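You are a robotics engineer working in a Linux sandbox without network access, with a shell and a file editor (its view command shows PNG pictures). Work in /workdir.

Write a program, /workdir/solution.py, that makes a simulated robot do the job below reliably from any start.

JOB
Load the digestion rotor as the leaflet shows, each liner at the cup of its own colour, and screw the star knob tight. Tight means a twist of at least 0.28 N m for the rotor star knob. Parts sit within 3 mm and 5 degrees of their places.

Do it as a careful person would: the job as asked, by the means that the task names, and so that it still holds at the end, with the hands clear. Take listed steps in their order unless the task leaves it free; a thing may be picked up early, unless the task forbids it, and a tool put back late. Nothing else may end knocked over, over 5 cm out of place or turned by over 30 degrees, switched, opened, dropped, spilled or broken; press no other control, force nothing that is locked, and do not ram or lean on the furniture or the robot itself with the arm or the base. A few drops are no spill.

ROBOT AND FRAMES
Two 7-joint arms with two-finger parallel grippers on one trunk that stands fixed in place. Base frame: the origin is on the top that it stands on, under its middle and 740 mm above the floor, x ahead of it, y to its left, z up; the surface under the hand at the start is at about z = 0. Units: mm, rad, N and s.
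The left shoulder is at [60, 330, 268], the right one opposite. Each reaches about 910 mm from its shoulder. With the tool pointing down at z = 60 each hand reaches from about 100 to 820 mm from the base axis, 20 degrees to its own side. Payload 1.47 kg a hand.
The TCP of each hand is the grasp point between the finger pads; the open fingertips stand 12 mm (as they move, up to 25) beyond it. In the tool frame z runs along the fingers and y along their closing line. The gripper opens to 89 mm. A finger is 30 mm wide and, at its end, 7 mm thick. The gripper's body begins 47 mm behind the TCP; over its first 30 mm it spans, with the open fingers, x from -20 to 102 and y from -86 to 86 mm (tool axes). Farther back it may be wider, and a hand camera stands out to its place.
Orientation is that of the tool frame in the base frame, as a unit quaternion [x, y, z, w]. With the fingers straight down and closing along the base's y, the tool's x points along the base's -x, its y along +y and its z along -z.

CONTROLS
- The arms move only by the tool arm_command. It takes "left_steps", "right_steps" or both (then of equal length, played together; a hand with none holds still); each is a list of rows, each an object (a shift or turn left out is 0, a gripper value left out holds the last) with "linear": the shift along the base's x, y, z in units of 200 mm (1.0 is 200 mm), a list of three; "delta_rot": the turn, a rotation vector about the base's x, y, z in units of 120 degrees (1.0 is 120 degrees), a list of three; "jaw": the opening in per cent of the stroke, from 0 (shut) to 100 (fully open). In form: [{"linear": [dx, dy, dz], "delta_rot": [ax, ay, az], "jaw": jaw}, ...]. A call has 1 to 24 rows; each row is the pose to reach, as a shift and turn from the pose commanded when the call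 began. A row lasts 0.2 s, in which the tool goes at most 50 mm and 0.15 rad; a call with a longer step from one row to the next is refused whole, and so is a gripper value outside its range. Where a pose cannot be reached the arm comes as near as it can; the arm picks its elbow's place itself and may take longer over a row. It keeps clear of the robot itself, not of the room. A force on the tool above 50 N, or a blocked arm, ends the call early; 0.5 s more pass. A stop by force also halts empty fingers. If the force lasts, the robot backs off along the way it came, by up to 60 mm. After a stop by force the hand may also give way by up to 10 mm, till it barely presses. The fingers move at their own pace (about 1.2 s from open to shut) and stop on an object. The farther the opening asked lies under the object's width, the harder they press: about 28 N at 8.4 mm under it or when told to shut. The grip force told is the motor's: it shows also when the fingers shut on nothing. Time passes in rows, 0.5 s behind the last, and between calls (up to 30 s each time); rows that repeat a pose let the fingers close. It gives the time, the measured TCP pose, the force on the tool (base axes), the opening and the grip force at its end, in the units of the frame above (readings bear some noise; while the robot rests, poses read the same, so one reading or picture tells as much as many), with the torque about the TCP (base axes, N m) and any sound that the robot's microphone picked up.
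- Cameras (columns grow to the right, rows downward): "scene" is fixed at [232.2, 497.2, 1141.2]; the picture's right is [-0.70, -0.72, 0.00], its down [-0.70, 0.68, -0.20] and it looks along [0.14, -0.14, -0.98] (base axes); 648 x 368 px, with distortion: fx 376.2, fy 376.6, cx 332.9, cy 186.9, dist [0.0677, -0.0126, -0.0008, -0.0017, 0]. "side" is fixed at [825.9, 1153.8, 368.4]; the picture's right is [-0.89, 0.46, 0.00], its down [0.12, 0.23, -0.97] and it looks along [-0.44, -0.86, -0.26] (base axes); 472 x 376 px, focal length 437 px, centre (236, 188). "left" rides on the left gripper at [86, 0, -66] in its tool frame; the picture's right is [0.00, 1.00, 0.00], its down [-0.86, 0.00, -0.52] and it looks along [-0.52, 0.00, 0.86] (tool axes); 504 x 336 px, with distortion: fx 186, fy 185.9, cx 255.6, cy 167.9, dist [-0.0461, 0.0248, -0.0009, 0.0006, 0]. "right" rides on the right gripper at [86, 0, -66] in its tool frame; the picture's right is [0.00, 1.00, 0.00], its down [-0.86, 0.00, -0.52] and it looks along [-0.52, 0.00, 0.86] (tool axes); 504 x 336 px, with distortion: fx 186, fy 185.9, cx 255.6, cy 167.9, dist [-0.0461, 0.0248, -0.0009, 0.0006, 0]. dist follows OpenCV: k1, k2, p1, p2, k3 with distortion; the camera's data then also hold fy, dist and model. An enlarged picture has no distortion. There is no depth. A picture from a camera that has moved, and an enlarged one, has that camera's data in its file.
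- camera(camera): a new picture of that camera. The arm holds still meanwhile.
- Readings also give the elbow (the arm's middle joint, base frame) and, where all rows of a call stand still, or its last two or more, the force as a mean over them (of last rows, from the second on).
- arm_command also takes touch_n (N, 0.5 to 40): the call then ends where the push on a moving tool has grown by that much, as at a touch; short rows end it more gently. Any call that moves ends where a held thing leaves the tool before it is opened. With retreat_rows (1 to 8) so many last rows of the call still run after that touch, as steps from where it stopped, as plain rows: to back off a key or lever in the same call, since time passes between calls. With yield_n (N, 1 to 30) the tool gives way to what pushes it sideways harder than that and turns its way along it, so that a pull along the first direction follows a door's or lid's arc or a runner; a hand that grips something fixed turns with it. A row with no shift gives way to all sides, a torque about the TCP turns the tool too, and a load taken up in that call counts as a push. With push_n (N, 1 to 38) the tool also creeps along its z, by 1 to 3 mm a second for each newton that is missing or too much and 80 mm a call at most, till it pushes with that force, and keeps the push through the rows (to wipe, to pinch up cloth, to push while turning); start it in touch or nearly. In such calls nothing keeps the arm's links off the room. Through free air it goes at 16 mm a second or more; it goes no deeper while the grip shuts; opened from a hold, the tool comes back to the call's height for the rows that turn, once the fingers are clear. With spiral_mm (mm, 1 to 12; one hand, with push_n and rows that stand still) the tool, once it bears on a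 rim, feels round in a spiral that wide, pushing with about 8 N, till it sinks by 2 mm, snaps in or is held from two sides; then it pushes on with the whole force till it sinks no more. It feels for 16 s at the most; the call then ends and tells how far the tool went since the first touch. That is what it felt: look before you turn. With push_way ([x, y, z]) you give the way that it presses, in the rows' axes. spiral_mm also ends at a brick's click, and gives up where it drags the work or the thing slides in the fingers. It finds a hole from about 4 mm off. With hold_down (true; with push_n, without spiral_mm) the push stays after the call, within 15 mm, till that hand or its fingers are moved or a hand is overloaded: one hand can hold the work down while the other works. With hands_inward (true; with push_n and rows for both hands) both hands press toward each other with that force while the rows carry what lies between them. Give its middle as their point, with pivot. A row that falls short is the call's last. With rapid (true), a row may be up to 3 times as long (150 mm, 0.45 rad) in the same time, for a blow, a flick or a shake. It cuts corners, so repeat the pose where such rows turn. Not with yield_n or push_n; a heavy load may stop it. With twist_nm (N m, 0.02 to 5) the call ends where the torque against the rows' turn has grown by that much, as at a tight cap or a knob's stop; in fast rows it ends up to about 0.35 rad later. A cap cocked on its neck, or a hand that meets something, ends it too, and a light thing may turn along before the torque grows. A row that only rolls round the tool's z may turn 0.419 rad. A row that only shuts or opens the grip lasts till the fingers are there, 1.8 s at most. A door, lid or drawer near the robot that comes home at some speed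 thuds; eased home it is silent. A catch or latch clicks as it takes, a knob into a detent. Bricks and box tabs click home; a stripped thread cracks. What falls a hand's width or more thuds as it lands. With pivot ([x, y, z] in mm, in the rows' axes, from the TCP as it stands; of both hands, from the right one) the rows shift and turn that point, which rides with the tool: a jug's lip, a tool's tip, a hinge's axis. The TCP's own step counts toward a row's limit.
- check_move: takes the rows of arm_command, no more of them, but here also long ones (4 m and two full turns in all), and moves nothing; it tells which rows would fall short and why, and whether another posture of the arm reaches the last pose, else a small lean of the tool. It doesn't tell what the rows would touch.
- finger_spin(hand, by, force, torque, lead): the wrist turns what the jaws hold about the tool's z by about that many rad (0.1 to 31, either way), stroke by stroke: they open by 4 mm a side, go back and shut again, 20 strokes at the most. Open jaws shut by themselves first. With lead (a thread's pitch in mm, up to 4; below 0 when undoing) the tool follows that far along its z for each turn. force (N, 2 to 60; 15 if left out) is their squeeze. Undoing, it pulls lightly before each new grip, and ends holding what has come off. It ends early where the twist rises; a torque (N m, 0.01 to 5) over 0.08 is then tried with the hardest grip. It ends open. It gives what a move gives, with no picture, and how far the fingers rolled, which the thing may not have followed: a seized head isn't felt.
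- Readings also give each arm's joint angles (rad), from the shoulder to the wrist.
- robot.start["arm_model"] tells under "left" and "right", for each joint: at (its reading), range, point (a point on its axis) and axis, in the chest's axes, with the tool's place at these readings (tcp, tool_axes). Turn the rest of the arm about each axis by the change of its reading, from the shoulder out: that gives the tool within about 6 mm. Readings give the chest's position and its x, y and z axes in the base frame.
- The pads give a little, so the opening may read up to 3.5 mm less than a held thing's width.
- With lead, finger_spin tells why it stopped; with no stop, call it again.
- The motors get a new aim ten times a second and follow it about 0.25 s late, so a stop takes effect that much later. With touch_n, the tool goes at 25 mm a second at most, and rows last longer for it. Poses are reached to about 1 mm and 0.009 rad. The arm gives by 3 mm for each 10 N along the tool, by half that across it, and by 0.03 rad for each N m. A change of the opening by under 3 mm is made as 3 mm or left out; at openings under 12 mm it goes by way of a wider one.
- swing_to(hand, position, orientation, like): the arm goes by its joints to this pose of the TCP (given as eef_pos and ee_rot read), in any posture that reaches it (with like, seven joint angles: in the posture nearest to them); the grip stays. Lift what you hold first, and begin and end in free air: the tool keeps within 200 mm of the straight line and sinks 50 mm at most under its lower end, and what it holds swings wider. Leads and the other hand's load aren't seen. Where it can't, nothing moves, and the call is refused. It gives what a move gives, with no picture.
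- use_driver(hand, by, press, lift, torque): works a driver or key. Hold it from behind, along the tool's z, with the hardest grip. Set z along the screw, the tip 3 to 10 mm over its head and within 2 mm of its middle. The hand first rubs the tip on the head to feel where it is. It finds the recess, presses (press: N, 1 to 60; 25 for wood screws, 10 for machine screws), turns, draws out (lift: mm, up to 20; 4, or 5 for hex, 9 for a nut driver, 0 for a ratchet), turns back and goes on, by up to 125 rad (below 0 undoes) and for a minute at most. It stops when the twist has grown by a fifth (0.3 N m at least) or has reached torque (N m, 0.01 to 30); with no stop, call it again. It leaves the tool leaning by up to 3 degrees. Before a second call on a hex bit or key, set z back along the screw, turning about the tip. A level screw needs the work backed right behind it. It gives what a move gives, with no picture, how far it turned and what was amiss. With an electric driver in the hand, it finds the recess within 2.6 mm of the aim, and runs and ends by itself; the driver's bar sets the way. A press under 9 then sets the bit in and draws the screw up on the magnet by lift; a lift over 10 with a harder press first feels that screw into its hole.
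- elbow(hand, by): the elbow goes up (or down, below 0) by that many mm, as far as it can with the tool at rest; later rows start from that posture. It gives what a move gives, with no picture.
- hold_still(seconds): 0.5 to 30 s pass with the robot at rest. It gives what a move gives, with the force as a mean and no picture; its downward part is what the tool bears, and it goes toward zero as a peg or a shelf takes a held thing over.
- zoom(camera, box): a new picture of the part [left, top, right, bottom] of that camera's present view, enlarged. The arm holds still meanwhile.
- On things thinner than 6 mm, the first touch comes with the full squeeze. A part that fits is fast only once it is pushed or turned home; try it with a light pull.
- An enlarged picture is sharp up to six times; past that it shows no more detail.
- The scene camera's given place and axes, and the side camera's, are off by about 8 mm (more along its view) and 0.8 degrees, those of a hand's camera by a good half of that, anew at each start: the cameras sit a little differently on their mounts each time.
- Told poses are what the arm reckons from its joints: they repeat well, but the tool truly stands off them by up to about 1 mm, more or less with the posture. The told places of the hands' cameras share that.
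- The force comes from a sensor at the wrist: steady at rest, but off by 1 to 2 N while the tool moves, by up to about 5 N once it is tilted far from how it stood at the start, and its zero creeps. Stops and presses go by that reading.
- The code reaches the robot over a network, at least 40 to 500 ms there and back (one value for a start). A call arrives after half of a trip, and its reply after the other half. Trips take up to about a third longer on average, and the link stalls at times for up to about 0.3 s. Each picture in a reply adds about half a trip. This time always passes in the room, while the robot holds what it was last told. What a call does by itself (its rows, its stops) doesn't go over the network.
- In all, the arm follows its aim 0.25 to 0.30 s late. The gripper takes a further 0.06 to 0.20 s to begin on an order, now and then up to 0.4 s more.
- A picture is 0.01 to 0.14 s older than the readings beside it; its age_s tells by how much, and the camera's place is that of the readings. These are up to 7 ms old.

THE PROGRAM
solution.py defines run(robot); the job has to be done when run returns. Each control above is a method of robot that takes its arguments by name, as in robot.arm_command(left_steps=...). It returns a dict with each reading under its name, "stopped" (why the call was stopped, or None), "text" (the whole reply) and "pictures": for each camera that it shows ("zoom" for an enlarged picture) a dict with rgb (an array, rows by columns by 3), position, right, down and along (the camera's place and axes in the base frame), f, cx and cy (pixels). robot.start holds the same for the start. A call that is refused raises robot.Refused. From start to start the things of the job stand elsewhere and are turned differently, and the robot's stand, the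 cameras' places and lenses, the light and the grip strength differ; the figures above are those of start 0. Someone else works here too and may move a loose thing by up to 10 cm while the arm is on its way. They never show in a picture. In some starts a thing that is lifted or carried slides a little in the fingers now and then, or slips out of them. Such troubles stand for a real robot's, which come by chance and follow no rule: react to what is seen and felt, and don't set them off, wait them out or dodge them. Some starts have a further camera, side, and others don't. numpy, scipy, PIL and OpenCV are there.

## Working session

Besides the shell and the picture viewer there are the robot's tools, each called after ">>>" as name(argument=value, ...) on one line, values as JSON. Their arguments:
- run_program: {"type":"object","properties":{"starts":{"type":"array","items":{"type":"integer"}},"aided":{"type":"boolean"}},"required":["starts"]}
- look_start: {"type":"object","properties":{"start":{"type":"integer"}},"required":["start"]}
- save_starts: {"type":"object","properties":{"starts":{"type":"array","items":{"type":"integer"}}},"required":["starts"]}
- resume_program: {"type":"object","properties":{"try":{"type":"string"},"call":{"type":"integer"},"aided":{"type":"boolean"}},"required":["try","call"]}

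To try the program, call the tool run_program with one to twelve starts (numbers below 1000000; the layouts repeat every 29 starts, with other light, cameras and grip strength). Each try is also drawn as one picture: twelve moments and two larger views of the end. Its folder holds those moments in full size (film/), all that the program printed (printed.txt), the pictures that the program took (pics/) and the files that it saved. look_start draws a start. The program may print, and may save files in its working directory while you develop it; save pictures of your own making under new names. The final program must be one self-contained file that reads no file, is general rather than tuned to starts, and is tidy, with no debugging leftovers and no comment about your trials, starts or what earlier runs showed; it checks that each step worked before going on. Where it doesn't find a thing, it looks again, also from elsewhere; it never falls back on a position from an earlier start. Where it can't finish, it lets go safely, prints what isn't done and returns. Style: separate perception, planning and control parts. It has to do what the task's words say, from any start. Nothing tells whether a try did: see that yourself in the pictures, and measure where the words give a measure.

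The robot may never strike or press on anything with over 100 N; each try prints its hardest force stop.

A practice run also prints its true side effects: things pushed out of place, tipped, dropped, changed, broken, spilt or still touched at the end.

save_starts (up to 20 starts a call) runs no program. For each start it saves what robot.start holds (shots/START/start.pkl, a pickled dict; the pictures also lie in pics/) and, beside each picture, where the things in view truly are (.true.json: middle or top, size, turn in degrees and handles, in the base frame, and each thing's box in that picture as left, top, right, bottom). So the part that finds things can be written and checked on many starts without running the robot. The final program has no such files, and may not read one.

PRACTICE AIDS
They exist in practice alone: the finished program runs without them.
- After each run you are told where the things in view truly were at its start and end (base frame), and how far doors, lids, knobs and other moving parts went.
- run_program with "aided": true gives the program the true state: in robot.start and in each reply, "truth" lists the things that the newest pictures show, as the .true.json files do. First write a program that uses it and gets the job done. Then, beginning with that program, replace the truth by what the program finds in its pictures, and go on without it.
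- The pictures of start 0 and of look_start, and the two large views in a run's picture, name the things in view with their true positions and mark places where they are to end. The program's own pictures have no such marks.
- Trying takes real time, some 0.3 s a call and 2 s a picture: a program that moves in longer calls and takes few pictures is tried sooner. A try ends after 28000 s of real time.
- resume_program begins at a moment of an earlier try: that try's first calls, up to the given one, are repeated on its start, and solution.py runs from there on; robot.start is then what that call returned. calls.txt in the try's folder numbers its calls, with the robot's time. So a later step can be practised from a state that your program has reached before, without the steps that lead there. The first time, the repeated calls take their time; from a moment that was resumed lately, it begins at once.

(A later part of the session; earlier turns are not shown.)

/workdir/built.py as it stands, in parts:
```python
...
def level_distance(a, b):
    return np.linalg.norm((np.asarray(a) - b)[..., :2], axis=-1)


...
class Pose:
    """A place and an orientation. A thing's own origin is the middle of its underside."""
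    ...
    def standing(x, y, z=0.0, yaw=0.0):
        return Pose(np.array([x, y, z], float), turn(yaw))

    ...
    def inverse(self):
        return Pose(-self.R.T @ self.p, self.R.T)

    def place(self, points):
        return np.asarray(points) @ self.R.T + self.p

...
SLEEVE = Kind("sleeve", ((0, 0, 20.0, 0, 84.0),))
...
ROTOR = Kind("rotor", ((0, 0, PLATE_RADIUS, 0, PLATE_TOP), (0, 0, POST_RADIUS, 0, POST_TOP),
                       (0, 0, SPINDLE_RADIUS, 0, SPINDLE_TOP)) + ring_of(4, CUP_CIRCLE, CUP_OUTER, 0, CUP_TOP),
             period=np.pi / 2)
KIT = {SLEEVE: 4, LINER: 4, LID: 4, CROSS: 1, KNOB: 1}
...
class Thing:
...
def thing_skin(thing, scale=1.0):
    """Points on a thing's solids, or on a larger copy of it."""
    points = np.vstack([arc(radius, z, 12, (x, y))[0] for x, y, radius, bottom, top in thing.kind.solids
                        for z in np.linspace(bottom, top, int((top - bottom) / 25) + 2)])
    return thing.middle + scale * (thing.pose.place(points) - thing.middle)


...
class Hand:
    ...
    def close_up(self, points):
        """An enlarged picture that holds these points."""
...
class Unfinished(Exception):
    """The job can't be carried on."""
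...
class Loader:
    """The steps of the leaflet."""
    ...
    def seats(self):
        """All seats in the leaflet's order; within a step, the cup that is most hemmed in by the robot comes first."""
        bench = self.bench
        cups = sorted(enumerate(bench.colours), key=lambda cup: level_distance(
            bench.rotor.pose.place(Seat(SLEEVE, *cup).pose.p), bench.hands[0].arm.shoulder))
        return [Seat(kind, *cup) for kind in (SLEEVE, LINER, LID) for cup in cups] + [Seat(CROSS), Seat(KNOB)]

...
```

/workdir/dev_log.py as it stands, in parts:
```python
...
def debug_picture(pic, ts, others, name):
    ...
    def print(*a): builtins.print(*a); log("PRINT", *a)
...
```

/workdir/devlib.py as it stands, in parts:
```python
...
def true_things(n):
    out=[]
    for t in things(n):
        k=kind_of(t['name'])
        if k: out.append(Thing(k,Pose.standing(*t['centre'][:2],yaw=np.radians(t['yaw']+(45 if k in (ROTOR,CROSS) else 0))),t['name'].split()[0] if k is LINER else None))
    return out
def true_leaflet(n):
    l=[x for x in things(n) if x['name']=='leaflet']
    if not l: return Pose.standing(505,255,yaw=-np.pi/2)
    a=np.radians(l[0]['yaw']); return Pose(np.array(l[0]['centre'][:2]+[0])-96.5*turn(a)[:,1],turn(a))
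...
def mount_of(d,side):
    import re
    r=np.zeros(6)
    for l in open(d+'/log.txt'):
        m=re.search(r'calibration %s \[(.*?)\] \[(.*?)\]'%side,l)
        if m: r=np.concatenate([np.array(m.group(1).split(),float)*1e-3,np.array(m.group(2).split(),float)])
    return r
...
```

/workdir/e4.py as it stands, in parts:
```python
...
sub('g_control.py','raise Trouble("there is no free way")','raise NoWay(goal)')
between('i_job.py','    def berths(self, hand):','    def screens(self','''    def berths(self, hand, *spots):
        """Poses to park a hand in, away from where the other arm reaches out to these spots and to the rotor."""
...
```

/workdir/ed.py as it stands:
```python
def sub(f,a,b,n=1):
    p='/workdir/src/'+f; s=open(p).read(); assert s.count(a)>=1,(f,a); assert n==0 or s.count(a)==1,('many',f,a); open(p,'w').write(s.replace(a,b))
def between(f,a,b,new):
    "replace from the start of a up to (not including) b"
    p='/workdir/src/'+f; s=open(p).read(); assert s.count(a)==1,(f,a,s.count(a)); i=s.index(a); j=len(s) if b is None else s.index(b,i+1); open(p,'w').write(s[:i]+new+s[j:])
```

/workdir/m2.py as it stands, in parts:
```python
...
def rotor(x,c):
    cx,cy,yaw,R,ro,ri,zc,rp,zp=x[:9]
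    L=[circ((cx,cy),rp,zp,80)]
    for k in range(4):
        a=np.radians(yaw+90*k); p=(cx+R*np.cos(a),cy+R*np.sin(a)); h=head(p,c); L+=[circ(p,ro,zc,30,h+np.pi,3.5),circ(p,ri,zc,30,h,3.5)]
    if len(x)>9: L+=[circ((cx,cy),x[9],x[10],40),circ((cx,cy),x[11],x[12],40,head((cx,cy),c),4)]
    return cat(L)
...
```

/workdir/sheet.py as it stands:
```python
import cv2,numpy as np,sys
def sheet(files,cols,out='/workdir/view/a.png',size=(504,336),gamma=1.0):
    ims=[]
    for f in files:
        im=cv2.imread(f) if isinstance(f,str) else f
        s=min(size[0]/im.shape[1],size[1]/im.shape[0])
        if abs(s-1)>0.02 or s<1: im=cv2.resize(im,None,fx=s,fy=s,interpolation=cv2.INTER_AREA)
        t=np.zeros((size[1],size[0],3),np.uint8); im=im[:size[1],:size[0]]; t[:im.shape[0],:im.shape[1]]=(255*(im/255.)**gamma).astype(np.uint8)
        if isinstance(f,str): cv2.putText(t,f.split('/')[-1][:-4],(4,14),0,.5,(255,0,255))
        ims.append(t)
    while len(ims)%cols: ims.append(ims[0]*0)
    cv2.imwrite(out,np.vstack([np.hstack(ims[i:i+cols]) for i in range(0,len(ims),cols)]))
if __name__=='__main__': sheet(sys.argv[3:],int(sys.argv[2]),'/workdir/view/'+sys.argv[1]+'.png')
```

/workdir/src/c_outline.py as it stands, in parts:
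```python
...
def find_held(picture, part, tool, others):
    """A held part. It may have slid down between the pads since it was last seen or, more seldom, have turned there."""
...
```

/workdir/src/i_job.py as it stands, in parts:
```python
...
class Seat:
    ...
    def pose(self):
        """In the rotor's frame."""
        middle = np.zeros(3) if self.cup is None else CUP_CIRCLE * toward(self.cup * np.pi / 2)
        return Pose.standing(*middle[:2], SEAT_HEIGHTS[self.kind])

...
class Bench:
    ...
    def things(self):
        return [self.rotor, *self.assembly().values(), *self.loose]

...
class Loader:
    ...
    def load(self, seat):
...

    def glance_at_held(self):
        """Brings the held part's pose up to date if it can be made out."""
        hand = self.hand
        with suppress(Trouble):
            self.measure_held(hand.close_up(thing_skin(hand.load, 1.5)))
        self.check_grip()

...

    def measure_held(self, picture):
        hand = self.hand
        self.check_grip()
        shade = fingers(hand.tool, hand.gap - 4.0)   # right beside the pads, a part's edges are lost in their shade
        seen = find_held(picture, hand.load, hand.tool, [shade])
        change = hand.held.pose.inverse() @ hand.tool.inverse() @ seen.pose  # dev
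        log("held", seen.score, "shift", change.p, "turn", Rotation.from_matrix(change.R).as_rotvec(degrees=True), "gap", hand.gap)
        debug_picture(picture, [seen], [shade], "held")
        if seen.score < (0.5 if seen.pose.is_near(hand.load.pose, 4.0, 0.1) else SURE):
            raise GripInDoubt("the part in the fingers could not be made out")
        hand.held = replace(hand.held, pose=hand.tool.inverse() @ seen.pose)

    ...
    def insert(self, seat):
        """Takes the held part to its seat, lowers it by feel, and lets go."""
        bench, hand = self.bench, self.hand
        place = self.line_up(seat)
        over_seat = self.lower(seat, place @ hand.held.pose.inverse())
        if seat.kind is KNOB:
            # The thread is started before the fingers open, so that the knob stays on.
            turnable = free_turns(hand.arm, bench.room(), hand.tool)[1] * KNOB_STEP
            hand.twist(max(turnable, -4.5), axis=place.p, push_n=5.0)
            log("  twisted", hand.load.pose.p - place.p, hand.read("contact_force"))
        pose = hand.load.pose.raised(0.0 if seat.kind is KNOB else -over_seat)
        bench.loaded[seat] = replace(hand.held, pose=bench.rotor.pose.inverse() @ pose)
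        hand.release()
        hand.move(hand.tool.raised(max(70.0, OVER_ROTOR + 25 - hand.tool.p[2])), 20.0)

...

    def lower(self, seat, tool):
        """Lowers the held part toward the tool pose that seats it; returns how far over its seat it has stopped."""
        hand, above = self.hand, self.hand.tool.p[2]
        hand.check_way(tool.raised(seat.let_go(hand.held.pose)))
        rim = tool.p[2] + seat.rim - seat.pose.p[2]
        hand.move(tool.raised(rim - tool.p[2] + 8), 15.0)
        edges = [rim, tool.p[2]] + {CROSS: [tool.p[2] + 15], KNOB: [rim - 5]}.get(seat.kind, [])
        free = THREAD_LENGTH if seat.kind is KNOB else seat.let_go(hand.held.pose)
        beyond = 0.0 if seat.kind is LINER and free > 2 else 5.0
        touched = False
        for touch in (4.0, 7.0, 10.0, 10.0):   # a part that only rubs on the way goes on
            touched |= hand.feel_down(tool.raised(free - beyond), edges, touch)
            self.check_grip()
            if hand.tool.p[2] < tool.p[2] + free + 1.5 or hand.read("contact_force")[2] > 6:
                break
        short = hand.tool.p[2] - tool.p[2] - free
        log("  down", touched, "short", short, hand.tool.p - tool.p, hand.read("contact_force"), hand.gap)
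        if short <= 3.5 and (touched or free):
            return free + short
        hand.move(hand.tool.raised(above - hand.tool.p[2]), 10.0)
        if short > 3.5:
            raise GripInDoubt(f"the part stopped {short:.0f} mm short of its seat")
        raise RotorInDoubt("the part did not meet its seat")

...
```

```bash
cd /workdir && cat src/g_control.py
```

```text
# ======================================================================================
# Control
# ======================================================================================

class Trouble(Exception):
    """A step went otherwise than planned; after a new look it may be tried again."""


class NoWay(Trouble):
    """No free way to a tool pose was found."""

    def __init__(self, goal):
        super().__init__("there is no free way")
        self.goal = goal


def straight(start, goal, step=40.0):
    """Tool poses a row apart along a straight line."""
    shift, rotation = goal.p - start.p, Rotation.from_matrix(goal.R @ start.R.T).as_rotvec()
    count = int(np.ceil(max(np.linalg.norm(shift) / step, np.linalg.norm(rotation) / 0.12, 1)))
    return [Pose(start.p + shift * i / count, spin(rotation * i / count) @ start.R) for i in range(1, count + 1)]


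def pieces(legs, most):
    """Legs of tool poses, cut into even pieces of at most so many poses."""
    return [[leg[i] for i in indices] for leg in legs
            for indices in np.array_split(np.arange(len(leg)), -(-len(leg) // most))]


class Hand:
    """One arm with its gripper and camera."""
    ROWS_IN_A_CALL = 22

    def __init__(self, robot, side):
        self.robot, self.side, self.reading = robot, side, robot.start
        chest = Pose(np.array(self.reading["chest position"]), np.array(self.reading["chest axes"]).T)
        self.arm = Linkage(self.reading["arm_model"][side], chest)
        self.mount = np.zeros(6)
        self.lens = Picture(self.reading["pictures"][side], self.mount)
        self.camera_in_tool = self.tool.inverse() @ self.lens.told
        self.calibrated = False
        self.wary = False  # after bumping into something, it moves slowly and stops at a touch
        self.balked = []   # tool poses that the arm turned out not to reach
        self.held = None   # the part in the fingers, with its pose in the tool frame
        self.width = 0.0   # of what the fingers last closed on

    # ---- Readings

    def read(self, name):
        return np.asarray(self.reading[f"{self.side}_{name}"], float)

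    @property
    def tool(self):
        return Pose(self.read("eef_pos"), Rotation.from_quat(self.read("ee_rot")).as_matrix())

    @property
    def gap(self):
        return float(self.read("finger_gap"))

    @property
    def load(self):
        """The held part, in the base frame."""
        return replace(self.held, pose=self.tool @ self.held.pose)

    def shape(self, spare=Linkage.KEEP_OUT):
        return self.arm.shape(self.tool, self.read("elbow"), spare)

    def skin(self):
        """Points on the hand and on what it holds, which may slide down a little, in the tool frame."""
        skin = hand_skin(round(self.gap))
        if self.held is None:
            return skin
        return np.vstack([skin, thing_skin(self.held), thing_skin(self.held) + [0, 0, 15]])

    @property
    def grips(self):
        """Whether the fingers press on something as wide as what they were to close on."""
        return -5.0 < self.gap - self.width < 3.0 and self.read("finger_force") > 5

    # ---- Pictures

    def picture(self):
        return Picture(self.robot.camera(camera=self.side)["pictures"][self.side], self.mount)

    def close_up(self, points):
        """An enlarged picture that holds these points."""
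        view = copy(self.lens)
        view.told = self.tool @ self.camera_in_tool
        pixels = np.clip(view.project(points), 0, view.size)
        size = view.size * np.clip(((np.ptp(pixels, axis=0) + 8) / view.size).max(), 1 / 6, 1)
        corner = np.clip((pixels.min(0) + pixels.max(0) - size) / 2, 0, view.size - size)
        box = [int(round(edge)) for edge in (*corner, *(corner + size))]
        return Picture(self.robot.zoom(camera=self.side, box=box)["pictures"]["zoom"], self.mount)

    # ---- Moves

    def rows(self, tools):
        now = self.tool
        return [{"linear": ((tool.p - now.p) / 200).tolist(),
                 "delta_rot": (Rotation.from_matrix(tool.R @ now.R.T).as_rotvec() / np.radians(120)).tolist()}
                for tool in tools]

    def call(self, method, **arguments):
        """One order to the robot; returns why it was stopped, or None."""
        try:
            self.reading = getattr(self.robot, method)(**arguments)
        except self.robot.Refused as refusal:
            raise Trouble(f"the robot refused a move: {refusal}")
        return self.reading["stopped"]

    def command(self, rows, **options):
        return self.call("arm_command", **{f"{self.side}_steps": rows}, **options)

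    def play(self, tools, **options):
        """Goes through tool poses, a row each; returns why it was stopped, or None."""
        for piece in pieces([tools], self.ROWS_IN_A_CALL):
            stopped = self.command(self.rows(piece), **options)
            if stopped:
                return stopped
            if not self.tool.is_near(piece[-1], 9.0, 0.1):
                log("short", self.reading["text"][:400])
                raise Trouble("the hand fell short of its goal")
        return None

    def check_way(self, goal):
        """Makes sure that the arm can go straight to a pose."""
        reply = self.robot.check_move(**{f"{self.side}_steps": self.rows(straight(self.tool, goal, 25.0))})
        if "fall short" in reply["text"]:
            log("check", reply["text"][:400])
            self.balked.append(goal)
            raise Trouble("the arm can't reach the pose")

    def check_arrival(self, goal, stopped):
        if stopped:
            self.wary |= "force" in stopped or "blocked" in stopped
            raise Trouble(f"a move was stopped: {stopped}")
        if not self.tool.is_near(goal, 4.0, 0.055):
            raise Trouble("the hand fell short of its goal")

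    def follow(self, legs):
        """Goes along legs of tool poses, coming to rest at each corner."""
        tools = [tool for leg in legs for tool in leg + leg[-1:]]
        if tools:
            self.check_arrival(tools[-1], self.play(tools + tools[-1:], **({"touch_n": 15.0} if self.wary else {})))

    def move(self, goal, step=40.0):
        self.follow([straight(self.tool, goal, step)])

    def swing(self, legs):
        """Goes along legs of tool poses by the joints, a few rows at a time."""
        for *_, tool in pieces(legs, 7):
            stopped = self.call("swing_to", hand=self.side, position=tool.p.tolist(),
                                orientation=Rotation.from_matrix(tool.R).as_quat().tolist(),
                                like=self.arm.rough_joints(tool, self.read("joint angles")).tolist())
            log("swung", self.side, self.read("joint angles"), self.tool.p - tool.p)
            self.check_arrival(tool, stopped)

    def raise_elbow(self, leeway):
        """Puts the elbow back up if it has drifted by more than the leeway."""
        tool = self.tool
        if np.linalg.norm(self.arm.posture(tool.p, tool.R)[0][1] - self.read("elbow")) > leeway:
            self.call("elbow", hand=self.side, by=200)
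            log("elbow raised", leeway, np.linalg.norm(self.arm.posture(tool.p, tool.R)[0][1] - self.read("elbow")), self.read("joint angles"))

    def travel(self, goal, room):
        """Goes to a pose by a way that keeps clear of the room, with the elbow up.

        Rows give half of any turn about the column to the upper arm's own joint. That lets the elbow drift aside
        and, wound far, flips the shoulder over. So wide turns and cramped ways go by the joints.
        """
        start, joints = self.tool, self.read("joint angles")
        legs = plan_way(self.arm, room, start, goal, self.skin(), -self.arm.sense * joints[6])
        if legs is None:
            raise NoWay(goal)
        turned = self.arm.sense * (polar(self.arm, goal)[0] - polar(self.arm, start)[0])
        wide, flipped = abs(joints[2] + turned / 2) > 0.95, abs(joints[2]) > 2.0
        cramped = self.arm.is_cramped(room, [start, *itertools.chain(*legs)])
        if (wide or cramped) and not flipped:
            self.raise_elbow(45.0)
            self.swing(legs)
        else:
            self.follow(legs)
            self.raise_elbow(70.0)
        log("arrived", self.side, self.read("joint angles"), "cramped" if cramped else "")

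    def feel_down(self, goal, edges=(), touch=4.0):
        """Goes straight down to a pose, slowly past the given tool heights; returns whether it touched."""
        heights, z = [], self.tool.p[2]
        while z > goal.p[2]:
            room_below = min([z - edge - 3.0 for edge in edges if z > edge - 2.5], default=20.0)
            z = max(z - np.clip(room_below, 1.2, 20.0), goal.p[2])
            heights.append(z)
        return bool(heights) and self.play([goal.raised(z - goal.p[2]) for z in heights], touch_n=touch) is not None

    def twist(self, angle, step=0.25, sink=0.0, axis=None, **options):
        """Turns the hand about an upright axis while it goes down by `sink`; returns why it was stopped, or None."""
        arm = np.zeros(3) if axis is None else self.tool.p - axis
        rows = [{"linear": ((turn(turned) @ arm - arm - sink * turned / angle * UP) / 200).tolist(),
                 "delta_rot": [0.0, 0.0, turned / np.radians(120)]}
                for turned in np.linspace(0, angle, int(np.ceil(abs(angle) / step)) + 1)[1:].tolist()]
        return self.command(rows, **options) if rows else None

    def set_gap(self, gap):
        self.command([{"jaw": float(np.clip(100 * gap / FULL_GAP, 0, 100))}])

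    def close_on(self, width, least=None):
        """Closes the fingers on a thing of this width or, if it may turn between them, of at least `least`."""
        self.set_gap((least or width) - 10)
        self.width = float(np.clip(self.gap + 1.0, least or width, width))
        log("gripped", self.gap, self.read("finger_force"), self.read("contact_force"))
        if not self.grips:
            raise Trouble("the fingers did not close on the part")

    def release(self):
        self.set_gap(self.width + RELEASE_SPARE)
        self.held = None


class Wrench:
    """A hand round the knob, which turns it clockwise in strokes between two limits (in knob steps from `tool`)."""

    def __init__(self, hand, tool, back, on):
        self.hand = hand
        self.tool = Pose(tool.p, turn(back * KNOB_STEP) @ tool.R)   # where the first stroke begins
        self.stroke = (back - on) * KNOB_STEP
        self.used = 0.0    # of the present stroke
        self.sunk = 0.0    # mm of thread since the start
        self.zero = None   # the torque and force read with open fingers

    def sense(self):
        """The twist on the knob, and the force that presses it down."""
        return np.array([self.hand.read("moment")[2], self.hand.read("contact_force")[2]]) - self.zero

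    def take_hold(self, needed):
        """Grips the knob with that much of the stroke still to come, going back for it if need be."""
        hand = self.hand
        if self.zero is not None and self.stroke - self.used >= needed:
            return
        hand.set_gap(GRIPS[KNOB].width + PICK_SPARE)
        back = KNOB_STEP * np.floor(self.used / KNOB_STEP + 0.1)
        if hand.twist(back, step=0.4):
            raise Trouble("the hand was stopped on its way back")
        self.used -= back
        hand.move(Pose(self.tool.p - self.sunk * UP, turn(hand.tool.yaw) @ DOWN))
        self.zero = hand.read("moment")[2], hand.read("contact_force")[2]
        hand.close_on(GRIPS[KNOB].width)

    def turn_on(self, angle, press=0.0, **options):
        """Turns the knob on, following its thread and going `press` deeper; returns why it was stopped, or None."""
        start = self.hand.tool.yaw
        stopped = self.hand.twist(-angle, sink=angle * THREAD_PITCH / (2 * np.pi) + press, **options)
        turned = (start - self.hand.tool.yaw + 0.3) % (2 * np.pi) - 0.3
        self.used += turned
        self.sunk += turned * THREAD_PITCH / (2 * np.pi)
        if angle > 0.02: log("  turned", angle, turned, self.sunk, self.hand.tool.p - self.tool.p + self.sunk * UP, self.hand.gap, self.hand.read("contact_force"), self.hand.read("moment"), self.sense())
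        return stopped

    def run(self, slowly):
        """Turns the knob on while it goes lightly; returns whether it met resistance."""
        self.take_hold(0.3)
        step = 0.11 if slowly else 0.25
        return self.turn_on(min(self.stroke - self.used, 22 * step), step=step, twist_nm=0.1) is not None

    def tighten(self, wanted):
        """Turns on in small steps until the twist is what is wanted; returns the greatest twist.

        A single reading chatters while the pads are loaded, so the twist is the mean of the last few.
        The hand bears down a little, since only the rotor's grip on the table holds against the twist.
        """
        self.take_hold(0.9)
        readings, best, pressed = [], 0.0, 0.0
        while best < wanted and len(readings) < (45 if best > 0.15 else 30):
            press = np.clip(0.1 * (2.0 - self.sense()[1]), 0.0, min(0.5, 4.0 - pressed))
            self.turn_on(0.016, press)
            pressed += press
            readings.append(self.sense()[0])
            best = max(best, sum(readings[-7:]) / 7)
        log("  tight", best, len(readings), pressed, self.sense(), np.array(readings[-14:]))
        return best
```

```bash
cd /workdir && cat mk_resume.py dev_resume.py; grep -n "def find_held" -A40 src/c_outline.py; cat build.py
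```

```text
"""python3 mk_resume.py RUNDIR CALL : builds a solution.py that goes on from that call, with the state read from the log"""
import sys,re,subprocess
from devlib import *
d,call=sys.argv[1],int(sys.argv[2]); n=int(d.rstrip('/').split('start')[-1])
lines=[l for l in open(d+'/log.txt') if l.split()[0].isdigit() and int(l.split()[0])<=call]
T=true_things(n); rotor=[t for t in T if t.kind is ROTOR][0]; L=true_leaflet(n)
seated=list(dict.fromkeys(m.group(1) for l in lines if (m:=re.search(r'seated (.*?) \[',l))))
lost=[(m.group(1)) for l in lines if (m:=re.search(r'lost at \[(.*?)\]',l))][-1]
kind=[l.split()[2] for l in lines if l.split()[1]=='pick'][-1]
side=[l.split()[2] for l in lines if l.split()[1]=='choice'][-1]
mounts={s:mount_of(d,s).tolist() for s in ('left','right')}
open('dev_resume.py','w').write(f'''
_Bench = Bench
def Bench(robot):
    import pickle
    now = robot.start
    class R:
        Refused = robot.Refused
        start = pickle.load(open('/workdir/shots/{n}/start.pkl', 'rb'))
        def __getattr__(self, k): return getattr(robot, k)
    b = _Bench(R())
    for h in b.hands:
        h.reading = now; h.mount[:] = {mounts}[h.side]; h.calibrated = bool(h.mount.any())
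    b.rotor = Thing(ROTOR, Pose.standing(*{rotor.pose.p[:2].tolist()}, yaw={rotor.pose.yaw}))
    b.colours = ["green", "blue", "red", "yellow"]
    b.leaflet, b.doubt = Pose.standing(*{L.p[:2].tolist()}, yaw={L.yaw}), 6.0
    b.hands.sort(key=lambda hand: level_distance(hand.arm.shoulder, b.rotor.pose.p))
    b.hand, b.idle = sorted(b.hands, key=lambda h: h.side != "{side}")
    b.table = list(np.array({[t.pose.p.tolist() for t in T if t.kind is not ROTOR]}))
    def survey():
        for seat in Loader(b).seats():
            if str(seat) in {seated}: b.loaded[seat] = Thing(seat.kind, seat.pose, seat.colour if seat.kind is LINER else None)
        b.lost = [Thing({kind.upper()}, Pose.standing(*{[float(x) for x in lost.split()][:2]}))]
        b.hand.width = GRIPS[{kind.upper()}].width
        Loader(b).back_off()
        b.check_rotor()
        b.search()
    b.survey = survey
    return b
_work = Loader.work
def work(self):
    self.checked = set(self.bench.loaded)
    _work(self)
Loader.work = work
''')
subprocess.run(['python3','build.py','dev_log.py','dev_resume.py']+sys.argv[3:])

_Bench = Bench
def Bench(robot):
    import pickle
    now = robot.start
    class R:
        Refused = robot.Refused
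        start = pickle.load(open('/workdir/shots/319/start.pkl', 'rb'))
        def __getattr__(self, k): return getattr(robot, k)
    b = _Bench(R())
    for h in b.hands:
        h.reading = now; h.mount[:] = {'left': [0.003671, -0.005171, -0.001269, -2.009, -5.119, 6.028], 'right': [0.0, 0.0, 0.0, 0.0, 0.0, 0.0]}[h.side]; h.calibrated = bool(h.mount.any())
    b.rotor = Thing(ROTOR, Pose.standing(*[406.0, 163.0], yaw=1.6057029118347832))
    b.colours = ["green", "blue", "red", "yellow"]
    b.leaflet, b.doubt = Pose.standing(*[486.1871582539689, 63.57563220624995], yaw=-2.3911010752322315), 6.0
    b.hands.sort(key=lambda hand: level_distance(hand.arm.shoulder, b.rotor.pose.p))
    b.hand, b.idle = sorted(b.hands, key=lambda h: h.side != "left")
    b.table = list(np.array([[552.0, 249.0, 0.0], [303.0, 27.0, 0.0], [488.0, 283.0, 0.0], [302.0, 374.0, 0.0], [229.0, 87.0, 0.0], [419.0, 478.0, 0.0], [450.0, 351.0, 0.0], [277.0, -40.0, 0.0], [206.0, 327.0, 0.0], [725.0, 315.0, 0.0], [143.0, 120.0, 0.0], [280.0, 224.0, 0.0], [706.0, 495.0, 0.0], [183.0, -108.0, 0.0]]))
    def survey():
        for seat in Loader(b).seats():
            if str(seat) in ['sleeve at the green cup', 'sleeve at the blue cup', 'sleeve at the red cup', 'sleeve at the yellow cup', 'liner at the green cup', 'liner at the blue cup', 'liner at the red cup']: b.loaded[seat] = Thing(seat.kind, seat.pose, seat.colour if seat.kind is LINER else None)
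        b.lost = [Thing(LINER, Pose.standing(*[350.0, 105.0]))]
        b.hand.width = GRIPS[LINER].width
        Loader(b).back_off()
        b.check_rotor()
        b.search()
    b.survey = survey
    return b
_work = Loader.work
def work(self):
    self.checked = set(self.bench.loaded)
    _work(self)
Loader.work = work
254:def find_held(picture, part, tool, others):
255-    """A held part. It may have slid down between the pads since it was last seen or, more seldom, have turned there."""
256-    closing = tool.R[:, 1]
257-    sideways = unit(np.cross(closing, UP))
258-    pads = Pose(tool.p, np.column_stack([sideways, closing, np.cross(sideways, closing)]))
259-    expected = max(len(outline(picture, part, others)[0]), 1)
260-
261-    def slid(part, reach, step):
262-        drops, sides = np.arange(-reach, reach + 0.1, step), np.arange(-1.5, 1.6, step)
263-        shifts = np.array(list(itertools.product([0.0], sides, drops))) @ pads.R.T
264-        return part.shifted(shifts[outline_scores(picture, part, others, shifts, step).argmax()])
265-
266-    def merit(found):
267-        """The score, marked down for a pose that shows fewer edges and so is easier to fit."""
268-        return 0.35 + (found.score - 0.35) * min(len(outline(picture, found, others)[0]) / expected, 1.0)
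269-
270-    best = fit_pose(picture, slid(part, 2.5, 0.5), others, SLIDING, pads)
271-    if best.score < 0.8:
272-        lower = [slid(slid(part.shifted(-drop * pads.R[:, 2]), 6.0, 1.5), 2.0, 0.5) for drop in (8, 20, 32)]
273-        best = max([best] + [fit_pose(picture, guess, others, SLIDING, pads) for guess in lower], key=merit)
274-    if best.score < 0.8:
275-        plane, twists = pads.R.T[[0, 2]], (-0.1, -0.05, 0.0, 0.05, 0.1) if part.kind is CROSS else (0.0,)
276-        turns = [spin(tilt * closing) @ turn(twist) for tilt in np.linspace(-0.32, 0.32, 13) for twist in twists]
277-        other = max((slide_to_fit(picture, part.shifted(-10 * UP), others, 18.0, 1.5, [turned], plane)
278-                     for turned in turns), key=merit)
279-        other = max((slide_to_fit(picture, other, others, 2.5, 0.5, [spin(tilt * closing)], plane)
280-                     for tilt in np.linspace(-0.06, 0.06, 7)), key=merit)
281-        other = fit_pose(picture, other, others, HELD)
282-        if merit(other) > merit(best) + 0.07:
283-            best = other
284-    return best
285-
286-
287-def shown_share(picture, thing, others):
288-    """The share of a thing's outline that is in the picture and behind none of the others."""
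289-    points = outline(picture, thing, others)[0]
290-    return picture.inside(picture.project(thing.pose.place(points))).sum() / max(len(outline(picture, thing, [])[0]), 1)
291-
292-
293-def see_through(picture, part, things):
294-    """How well edges of these things show where the part would hide them, up to 1; if they do, it isn't there."""
import glob,sys,re
def source(extra=()):
    return ''.join(open(f).read() for f in sorted(glob.glob('/workdir/src/*.py')))+''.join('\n\n'+open('/workdir/'+f).read() for f in extra)
def final():
    lines=[l for l in source().split('\n') if not re.match(r'\s*(if [^:]*: )?(log|debug_picture)\(',l) and not l.endswith('# dev')]
    return re.sub(r'\n{4,}','\n\n\n','\n'.join(lines))
def load():
    import os; t='/workdir/.built%d'%os.getpid(); open(t,'w').write(source()); os.replace(t,'/workdir/built.py')
    import importlib; sys.path.insert(0,'/workdir'); return importlib.import_module('built')
if __name__=='__main__':
    open('/workdir/solution.py','w').write((source(sys.argv[1:]) if sys.argv[1:] else final()).rstrip('\n')+'\n')
```

```bash
cd /workdir && grep -l "short of its seat" runs/*/printed.txt | tail -30; grep -h "short of its seat" runs/*/printed.txt | sed 's/^[ 0-9]*//' | sort | uniq -c | sort -rn | head -30; cat dev_log.py
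```

```text
runs/012_start7/printed.txt
runs/012_start9/printed.txt
runs/015_start27/printed.txt
runs/019_start26/printed.txt
runs/024_start14/printed.txt
runs/024_start21/printed.txt
runs/025_start14/printed.txt
runs/025_start21/printed.txt
runs/041_start137/printed.txt
runs/053_start178/printed.txt
runs/059_start250/printed.txt
runs/070_start337/printed.txt
      3 loading of the cross: the part stopped 28 mm short of its seat
      2 sleeve at the green cup: the part stopped 6 mm short of its seat
      2 sleeve at the green cup: the part stopped 30 mm short of its seat
      1 sleeve at the red cup: the part stopped 8 mm short of its seat
      1 sleeve at the red cup: the part stopped 7 mm short of its seat
      1 sleeve at the red cup: the part stopped 17 mm short of its seat
      1 sleeve at the green cup: the part stopped 5 mm short of its seat
      1 sleeve at the green cup: the part stopped 31 mm short of its seat
      1 sleeve at the green cup: the part stopped 17 mm short of its seat
      1 sleeve at the blue cup: the part stopped 22 mm short of its seat
      1 knob: the part stopped 5 mm short of its seat
np.set_printoptions(precision=2, suppress=True, linewidth=200)
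_N = [0]; _T = [None]
_LOG = []
def _fmt(a):
    if isinstance(a, (float, np.floating)): return "%.2f" % a
    if isinstance(a, (list, tuple)): return "[" + " ".join(map(_fmt, a)) + "]"
    return str(a)
def log(*args):
    with open("log.txt", "a") as f: f.write(" ".join(map(_fmt, args)) + "\n")
def debug_picture(pic, ts, others, name):
    im = cv2.resize(np.ascontiguousarray(pic.rgb[..., ::-1]), None, fx=1.5, fy=1.5)
    for t in ts:
        P, _ = outline(pic, t, others)
        for u in (pic.project(t.pose.place(P)) + .5) * 1.5 - .5:
            cv2.circle(im, (int(u[0] * 8), int(u[1] * 8)), 5, (255, 0, 255), -1, cv2.LINE_AA, 3)
    _N[0] += 1
    cv2.imwrite("d%03d_%s.jpg" % (_N[0], name), im)
    log("   pic", _N[0])
_run = run
def run(robot):
    import pickle, time, builtins
    count = [0]; told = set()
    class Spy:
        Refused = robot.Refused
        start = robot.start
        def __getattr__(self, name):
            def call(**k):
                count[0] += 1
                r = getattr(robot, name)(**k); _T[0] = r.get("truth")
                if r.get("stopped") or name in ("finger_spin", "elbow"): log("    [call %d %s] %s" % (count[0], name, r.get("stopped")), r["text"][:300].replace("\n", " | ") if name == "finger_spin" else "")
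                for line in (r.get("text") or "").split("\n"):
                    key = line.split(":")[0]
                    if "leant" in line or "hardest" in line and line not in told:
                        told.add(line); print("ARM", line)
                    elif not any(w in line for w in ("left_", "right_", "chest", "time", "joints allow")) and __import__("re").sub(r"[-0-9.]+", "#", line) not in told:
                        told.add(__import__("re").sub(r"[-0-9.]+", "#", line)); log("TEXT", line[:200])
                if "left_elbow" in r:
                    with open("joints.txt", "a") as f: f.write("%d %s %s\n" % (count[0], " ".join(map(str, r["left_joint angles"])), " ".join(map(str, r["right_joint angles"]))))
                return r
            return call
    global log, print
    _log = log
    def log(*a): _log("%3d" % count[0], *a)
    def print(*a): builtins.print(*a); log("PRINT", *a)
    t0 = time.time(); c0 = time.process_time()
    try: _run(Spy())
    finally: builtins.print("real %.0f s, cpu %.0f s, calls %d" % (time.time() - t0, time.process_time() - c0, count[0]))
_find_held = find_held
def find_held(picture, part, tool, others):
    import pickle
    seen = _find_held(picture, part, tool, others)
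    P = lambda pose: (pose.p, pose.R)
    pickle.dump(dict(pic={k: v for k, v in picture.__dict__.items() if k not in ("_maps", "told")}, told=P(picture.told), kind=part.kind.name, guess=P(part.pose), seen=P(seen.pose),
                     tool=P(tool), gap=2 * (others[0].kind.solids[1][1] - 6) + 4, truth=_T[0]), open("h%03d.pkl" % (_N[0] + 1), "wb"))
    return seen
```

```bash
cd /workdir && grep -n "CUP_TOP\s*=\|PLATE_FLOOR.*=" src/a_head.py; for d in runs/059_start250 runs/053_start178 runs/041_start137; do echo == $d; ls $d | head -20 | tr '\n' ' '; echo; grep -n -B12 -A14 "short of its seat" $d/log.txt | cut -c1-170; done; grep -l "30 mm short" runs/*/printed.txt
```

```text
26:PLATE_FLOOR = 14.0   # of the underside of a part that stands on the plate
27:CUP_CIRCLE, CUP_OUTER, CUP_INNER, CUP_TOP = 56.15, 26.6, 22.2, 35.9
== runs/059_start250
calls.txt d001_confirm.jpg d002_confirm.jpg d003_held.jpg d004_measure.jpg d005_held.jpg d006_measure.jpg d007_measure.jpg d008_confirm.jpg d009_confirm.jpg d010_search.jpg d011_fallen.jpg d012_review.jpg d013_review.jpg d014_review.jpg d015_review.jpg d016_confirm.jpg d017_search.jpg d018_fallen.jpg d019_review.jpg 
249-245    pic 48
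250-247 held 0.90 shift [ 0.38 -0.24  0.04] turn [ 0.03 -0.19  0.  ] gap 39.20
251-247    pic 49
252-247 measure rotor 0.82 shift [0.26 0.1  0.09] top [0.26 0.1  0.09] tilt 0.00
253-247    pic 50
254-247   off [-0.2  -0.07 56.77] 0.28 [ 0.3   0.22  0.15  2.   -0.01  1.27  0.06]
255-250     [call 250 arm_command] stopped in row 2 (left hand): the force on the tool changed by as much as was asked; the commanded pose now lies on the row's line, as 
256-251     [call 251 arm_command] stopped in row 2 (left hand): the force on the tool changed by as much as was asked; the commanded pose now lies on the row's line, as 
257-252     [call 252 arm_command] stopped in row 2 (left hand): the force on the tool changed by as much as was asked; the commanded pose now lies on the row's line, as 
258-253     [call 253 arm_command] stopped in row 3 (left hand): the force on the tool changed by as much as was asked; the commanded pose now lies on the row's line, as 
259-253   down True short 29.78 [ 0.46  0.14 29.78] [-0.1  0.1  0.6] 38.90
260-254 TRACE 
261:254 PRINT sleeve at the green cup: the part stopped 30 mm short of its seat
262-258 arrived left [ 0.11 -0.39  0.35  2.11  0.13  1.4   2.08] 
263-259 sight rotor 0.66 [382.4  138.86   0.13] 0.14
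264-260 held 0.80 shift [ -0.6   -0.39 -30.06] turn [-0.12  0.74 -0.01] gap 38.90
265-260    pic 51
266-260 set down sleeve [588.21 297.38  -0.  ] 0.00 [ -0.06 531.04  99.19   0.06  -0.01   0.34   0.  ]
267-261 arrived left [-0.02  0.52  0.1   1.33 -0.02  1.63  0.08] 
268-262 held 0.89 shift [-0.47 -0.1   0.06] turn [-0.25  0.12 -0.  ] gap 38.90
269-262    pic 52
270-265     [call 265 arm_command] stopped in row 8 (left hand): the force on the tool changed by as much as was asked; the commanded pose now lies on the row's line, as 
271-265   down [ 0.07  0.03 -0.34] [ 0.1 -0.2  0.1] [-0.02  0.61  0.1   1.54 -0.03  1.33  0.07]
272-267 choice left 9.28 True
273-269 arrived left [-0.02  0.24  0.1   1.87 -0.03  1.03  0.09] 
274-270 pick sleeve None [589.12 296.99   0.  ] moved [ 0.78 -0.18  0.  ] 0.92 [ -0.06 530.24  63.66   0.07   0.     0.     0.  ]
275-274 confirm sleeve 0.93 [ 0.25  0.25 -0.41] 1.00
== runs/053_start178
calls.txt d001_confirm.jpg d002_confirm.jpg d003_held.jpg d004_measure.jpg d005_held.jpg d006_measure.jpg d007_measure.jpg d008_confirm.jpg d009_confirm.jpg d010_held.jpg d011_measure.jpg d012_held.jpg d013_measure.jpg d014_measure.jpg d015_confirm.jpg d016_confirm.jpg d017_held.jpg d018_measure.jpg d019_held.jpg 
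404-375    pic 98
405-377 held 0.77 shift [ 0.05 -0.19  0.42] turn [-0.34  0.2   0.14] gap 41.70
406-377    pic 99
407-377 measure rotor 0.83 shift [-0.02 -0.3   0.1 ] top [-0.02 -0.3   0.1 ] tilt 0.00
408-377    pic 100
409-377   off [ 0.15  0.74 50.21] 0.28 [ 0.07 -1.    0.15  2.77  0.14  1.37  1.34]
410-380     [call 380 arm_command] stopped in row 8 (left hand): the force on the tool changed by as much as was asked; the commanded pose now lies on the row's line, as 
411-381     [call 381 arm_command] stopped in row 5 (left hand): the force on the tool changed by as much as was asked; the commanded pose now lies on the row's line, as 
412-382     [call 382 arm_command] stopped in row 6 (left hand): the force on the tool changed by as much as was asked; the commanded pose now lies on the row's line, as 
413-383     [call 383 arm_command] stopped in row 6 (left hand): the force on the tool changed by as much as was asked; the commanded pose now lies on the row's line, as 
414-383   down True short 5.01 [ 0.11  0.21 13.81] [0.2 4.2 1.3] 41.70
415-384 TRACE 
416:384 PRINT knob: the part stopped 5 mm short of its seat
417-387     [call 387 elbow] None 
418-387 arrived left [-0.05 -0.95  0.19  2.46  0.15  1.63  1.99]
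419-388 sight rotor 0.86 [263.46 271.65   0.11] 0.28
420-389 held 0.86 shift [ 0.43 -0.25 -0.4 ] turn [-0.07 -0.13  0.47] gap 41.70
421-389    pic 101
422-389 set down knob [416.28 175.83   0.  ] 0.00 [ -0.41 389.39  28.06   0.06  -0.01   0.01   0.  ]
423-390 arrived left [ 0.44 -0.15 -0.03  2.44  0.    0.87  0.06]
424-391 held 0.92 shift [-0.68  0.72 -0.54] turn [ 0.27 -0.21 -0.41] gap 41.70
425-391    pic 102
426-394     [call 394 arm_command] stopped in row 6 (left hand): the force on the tool changed by as much as was asked; the commanded pose now lies on the row's line, as 
427-394   down [ 0.34 -0.81 -0.1 ] [-1.   0.3 -0.2] [ 0.43  0.15 -0.02  2.54  0.02  0.45  0.05]
428-396 choice left 8.56 True
429-398 arrived left [ 0.42 -0.16 -0.01  2.46  0.01  0.84  0.07]
430-399 pick knob None [416.39 175.51   0.  ] moved [-0.31  0.48  0.  ] 0.86 [ -0.41 388.53  27.43   0.07   0.     0.    -0.  ]
== runs/041_start137
calls.txt d001_confirm.jpg d002_confirm.jpg d003_held.jpg d004_measure.jpg d005_held.jpg d006_measure.jpg d007_measure.jpg d008_confirm.jpg d009_confirm.jpg d010_held.jpg d011_measure.jpg d012_held.jpg d013_measure.jpg d014_held.jpg d015_held.jpg d016_confirm.jpg d017_confirm.jpg d018_held.jpg d019_measure.jpg 
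78- 79 measure rotor 0.82 shift [-1.38  0.98 -0.16] top [-1.38  0.98 -0.16] tilt 0.00
79- 79    pic 11
80- 81 held 0.83 shift [0.39 0.08 0.13] turn [-0.01 -0.24 -0.  ] gap 39.10
81- 81    pic 12
82- 81 measure rotor 0.82 shift [0.03 0.03 0.15] top [0.03 0.03 0.15] tilt 0.00
83- 81    pic 13
84- 81   off [-0.42  0.02 57.51] 0.30 [-0.19 -0.52  0.45  2.75  0.46  0.99  0.92]
85- 84     [call 84 arm_command] stopped in row 9 (right hand): the force on the tool changed by as much as was asked; the commanded pose now lies on the row's line, as f
86- 85     [call 85 arm_command] stopped in row 3 (right hand): the force on the tool changed by as much as was asked; the commanded pose now lies on the row's line, as f
87- 86     [call 86 arm_command] stopped in row 4 (right hand): the force on the tool changed by as much as was asked; the commanded pose now lies on the row's line, as f
88- 86   down True short 5.01 [-0.26  0.03  5.01] [-2.7  2.   1.8] 39.10
89- 87 TRACE 
90: 87 PRINT sleeve at the green cup: the part stopped 5 mm short of its seat
91- 91     [call 91 elbow] None 
92- 91 arrived right [ 0.06 -0.62  0.34  2.26  0.19  1.47  1.98]
93- 92 sight rotor 0.83 [ 329.45 -172.93   -0.02] -0.02
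94- 93 held 0.80 shift [-0.94  0.26 -5.91] turn [ 0.06 -0.03 -0.01] gap 39.10
95- 93    pic 14
96- 93 set down sleeve [243.29 -18.15   0.  ] 0.00 [  1.04 362.48  72.9    0.01  -0.     0.18   0.  ]
97- 95 arrived right [ 0.67 -0.2   0.35  2.31  0.07  1.19 -0.07]
98- 96 held 0.84 shift [-0.99  0.09 -4.97] turn [ 0.38  0.63 -0.  ] gap 38.80
99- 96    pic 15
100- 99     [call 99 arm_command] stopped in row 8 (right hand): the force on the tool changed by as much as was asked; the commanded pose now lies on the row's line, as 
101- 99   down [ 0.11  1.04 -1.18] [-0.1  0.2  0.2] [ 0.67  0.03  0.38  2.46 -0.03  0.81  0.02]
102-101 choice right 11.54 True
103-103 arrived right [ 0.66 -0.18  0.36  2.32  0.06  1.17 -0.07]
104-104 pick sleeve None [243.99 -16.54   0.  ] moved [0.34 0.7  0.  ] 0.84 [  1.04 364.25  66.08   0.01  -0.     0.17   0.  ]
runs/019_start26/printed.txt
runs/059_start250/printed.txt
```

```bash
cd /workdir && cp -r src src_bak16 && python3 - <<'E'
from ed import *
sub('i_job.py','''    def glance_at_held(self):
        """Brings the held part's pose up to date if it can be made out."""
        hand = self.hand
        with suppress(Trouble):
            self.measure_held(hand.close_up(thing_skin(hand.load, 1.5)))
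''','''    def glance_at_held(self):
        """Brings the held part's pose up to date if it can be made out."""
        hand = self.hand
        with suppress(Trouble):
            self.measure_held(hand.close_up(thing_skin(hand.load, 1.5)), self.bench.things())
''')
sub('i_job.py','''    def measure_held(self, picture):''','''    def measure_held(self, picture, screens=()):''')
sub('i_job.py','''find_held(picture, hand.load, hand.tool, [shade])''','''find_held(picture, hand.load, hand.tool, [shade, *screens])''')
sub('i_job.py','''debug_picture(picture, [seen], [shade], "held")''','''debug_picture(picture, [seen], [shade, *screens], "held")''')
sub('i_job.py','''self.lower(seat, place @ hand.held.pose.inverse())''','''self.lower(seat, place)''')
sub('i_job.py','''    def lower(self, seat, tool):
        """Lowers the held part toward the tool pose that seats it; returns how far over its seat it has stopped."""
        hand, above = self.hand, self.hand.tool.p[2]
''','''    def lower(self, seat, place):
        """Lowers the held part toward its pose when seated; returns how far over its seat it has stopped."""
        hand, above = self.hand, self.hand.tool.p[2]
        tool = place @ hand.held.pose.inverse()
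''')
sub('i_job.py','''        short = hand.tool.p[2] - tool.p[2] - free
''','''        short = hand.tool.p[2] - tool.p[2] - free
        if short > 3.5:   # it may have slid down in the fingers, and be home already
            self.glance_at_held()
            short = hand.load.pose.p[2] - place.p[2] - free
''')
E
grep -n "def outline" -A32 src/c_outline.py | head -90; grep -n "def hidden" -A22 src/*.py; python3 - <<'E'
import pickle
h=pickle.load(open('/workdir/runs/070_start337/h026.pkl','rb'))
print(h['seen'],h['tool'],h['gap'])
E
```

```text
84:def outline(picture, thing, others):
85-    """The edge points and tangents of a thing that the camera can see, in the thing's frame."""
86-    eye = picture.pose.p
87-    points, tangents = map(np.vstack, zip(*edges_of(thing.kind, thing.pose.inverse().place(eye))))
88-    visible = ~hidden(thing.pose.place(points), eye, [thing, *others])
89-    return points[visible], tangents[visible]
90-
91-
92-def edge_normals(picture, pose, points, tangents):
93-    pixels = picture.project(pose.place(points))
94-    along = picture.project(pose.place(points + 0.2 * tangents)) - pixels
95-    along /= np.linalg.norm(along, axis=1, keepdims=True) + 1e-9
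96-    return pixels, np.column_stack([-along[:, 1], along[:, 0]])
97-
98-
99-def edge_scores(picture, pose, points, tangents, shifts, step):
100-    """How well the picture's edges follow the given ones, up to 1, for each shift of these."""
101-    _, normals = edge_normals(picture, pose, points, tangents)
102-    doubled = np.column_stack([normals[:, 0] ** 2 - normals[:, 1] ** 2, 2 * normals[:, 0] * normals[:, 1]])
103-    directions = picture.edge_directions(0.5 * step * picture.scale(pose.place(points.mean(0))))
104-    found = sample(directions, picture.project(pose.place(points)[None] + shifts[:, None]))
105-    return (found * doubled).sum(2).mean(1)
106-
107-
108:def outline_scores(picture, thing, others, shifts, step):
109-    points, tangents = outline(picture, thing, others)
110-    if len(points) < 20:
111-        return np.zeros(len(shifts))
112-    return edge_scores(picture, thing.pose, points, tangents, shifts, step)
113-
114-
115-def slide_to_fit(picture, thing, others, reach, step, turns=(np.eye(3),), axes=np.eye(3)[:2]):
116-    """The best place of a thing among shifts along two axes and turns about its middle."""
117-    steps = np.arange(-round(reach / step), round(reach / step) + 1) * step
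118-    shifts = np.array(list(itertools.product(steps, steps))) @ axes
119-    best = replace(thing, score=-1.0)
120-    for turned in map(thing.turned, turns):
121-        scores = outline_scores(picture, turned, others, shifts, step)
122-        if scores.max() > best.score:
123-            best = replace(turned.shifted(shifts[scores.argmax()]), score=float(scores.max()))
124-    return best
125-
126-
127-def settle(picture, thing, others, reach, any_yaw=False):
128-    """The place of a thing with known height and tilt to about half a mm, from a guess within `reach`."""
129-    yaws = np.arange(0, thing.kind.period, 0.08) if any_yaw else np.linspace(-0.1, 0.1, 5)
130-    for step in (3.0, 1.5, 0.5)[int(reach < 10):]:
131-        turns = [turn(yaw) for yaw in (yaws if thing.kind.period or thing.toppled else [0])]
132-        thing = slide_to_fit(picture, thing, others, reach, step, turns)
133-        reach, yaws = step, np.linspace(-0.06, 0.06, 7)
134-    return thing
135-
136-
137-def settle_at_any_depth(picture, thing, others, reach, depth):
138-    """Like settle, for a camera whose distance from the thing is in doubt by `depth`."""
139-    ray = unit(thing.pose.p - picture.pose.p)
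140-    return best_scoring(settle(picture, thing.shifted(shift * ray), others, reach)
src/c_outline.py:66:def hidden(points, eye, things, shrink=0.8):
src/c_outline.py-67-    """Which points lie behind one of the things, seen from `eye`."""
src/c_outline.py-68-    blocked = np.zeros(len(points), bool)
src/c_outline.py-69-    for thing in things:
src/c_outline.py-70-        back = thing.pose.inverse()
src/c_outline.py-71-        start = back.place(points)
src/c_outline.py-72-        ray = back.place(eye) - start
src/c_outline.py-73-        rise = np.where(np.abs(ray[:, 2]) < 1e-6, 1e-6, ray[:, 2])
src/c_outline.py-74-        for x, y, radius, bottom, top in thing.kind.solids:
src/c_outline.py-75-            ends = (np.array([[bottom + shrink], [top - shrink]]) - start[:, 2]) / rise
src/c_outline.py-76-            first, last = np.maximum(ends.min(0), 0), np.minimum(ends.max(0), 1)
src/c_outline.py-77-            offset = start[:, :2] - [x, y]
src/c_outline.py-78-            nearest = np.clip(-(offset * ray[:, :2]).sum(1) / ((ray[:, :2] ** 2).sum(1) + 1e-9), first, last)
src/c_outline.py-79-            off_axis = np.linalg.norm(offset + nearest[:, None] * ray[:, :2], axis=1)
src/c_outline.py-80-            blocked |= (first < last) & (off_axis < radius - shrink)
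src/c_outline.py-81-    return blocked
src/c_outline.py-82-
src/c_outline.py-83-
src/c_outline.py-84-def outline(picture, thing, others):
src/c_outline.py-85-    """The edge points and tangents of a thing that the camera can see, in the thing's frame."""
src/c_outline.py-86-    eye = picture.pose.p
src/c_outline.py-87-    points, tangents = map(np.vstack, zip(*edges_of(thing.kind, thing.pose.inverse().place(eye))))
src/c_outline.py-88-    visible = ~hidden(thing.pose.place(points), eye, [thing, *others])
(array([436.49560789, 146.53006224,  70.24806435]), array([[ 0.95407743, -0.29954338, -0.00316707],
       [ 0.29955309,  0.95407414,  0.00323833],
       [ 0.0020516 , -0.00403832,  0.99998974]])) (array([437.6, 147.1, 136.3]), array([[ 0.87545138, -0.460426  , -0.14694485],
       [-0.45362011, -0.88769478,  0.07890994],
       [-0.16677436, -0.00242467, -0.98599211]])) 38.7
```

```bash
cd /workdir && python3 - <<'E'
import re
from devlib import *
d='runs/070_start337'; n=337
T=true_things(n); rotor=[t for t in T if t.kind is ROTOR][0]; L=true_leaflet(n)
mounts={s:mount_of(d,s).tolist() for s in ('left','right')}
print(rotor.pose.p, rotor.pose.yaw)
open('dev_resume337.py','w').write(f'''
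_Bench = Bench
def Bench(robot):
    import pickle
    now = robot.start
    class R:
        Refused = robot.Refused
        start = pickle.load(open('/workdir/shots/{n}/start.pkl', 'rb'))
        def __getattr__(self, k): return getattr(robot, k)
    b = _Bench(R())
    for h in b.hands:
        h.reading = now; h.mount[:] = {mounts}[h.side]; h.calibrated = bool(h.mount.any())
    b.rotor = Thing(ROTOR, Pose.standing(*{rotor.pose.p[:2].tolist()}, yaw={rotor.pose.yaw}))
    b.colours = ["green", "blue", "red", "yellow"]
    b.leaflet, b.doubt = Pose.standing(*{L.p[:2].tolist()}, yaw={L.yaw}), 6.0
    b.hands.sort(key=lambda hand: level_distance(hand.arm.shoulder, b.rotor.pose.p))
    b.hand, b.idle = sorted(b.hands, key=lambda h: h.side != "left")
    b.table = list(np.array({[t.pose.p.tolist() for t in T if t.kind is not ROTOR]}))
    def survey():
        for seat in Loader(b).seats():
            if seat.kind is SLEEVE and seat.colour != "green": b.loaded[seat] = Thing(seat.kind, seat.pose, None)
        h = pickle.load(open('/workdir/{d}/h026.pkl', 'rb'))
        b.hand.held = Thing(SLEEVE, Pose(*h["tool"]).inverse() @ Pose(*h["seen"]))
        b.hand.width = 39.7
        for kind, p, c in {[(t.kind.name, t.pose.p.tolist(), t.colour) for t in T if t.kind not in (ROTOR, SLEEVE)]}:
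            b.loose.append(Thing(next(k for k in KIT if k.name == kind), Pose.standing(*p[:2]), c))
    b.survey = survey
    return b
_line_up = Loader.line_up
def line_up(self, seat):
    Loader.line_up = _line_up
    return Pose.standing(*self.hand.load.pose.p[:2], 14.0, yaw=self.hand.load.pose.yaw)
Loader.line_up = line_up
_work = Loader.work
def work(self):
    self.checked = set(self.bench.loaded)
    seat = next(seat for seat in self.seats() if seat not in self.checked)
    self.load(seat)
    raise Unfinished("test over")
Loader.work = work
''')
print([(t.kind.name,t.colour) for t in T])
E
python3 build.py dev_log.py dev_resume337.py
```

```text
[382. 139.   0.] 0.13962634015954636
[('rotor', None), ('sleeve', None), ('liner', 'red'), ('lid', None), ('sleeve', None), ('liner', 'yellow'), ('lid', None), ('sleeve', None), ('liner', 'green'), ('lid', None), ('sleeve', None), ('liner', 'blue'), ('lid', None), ('cross', None), ('knob', None)]
```

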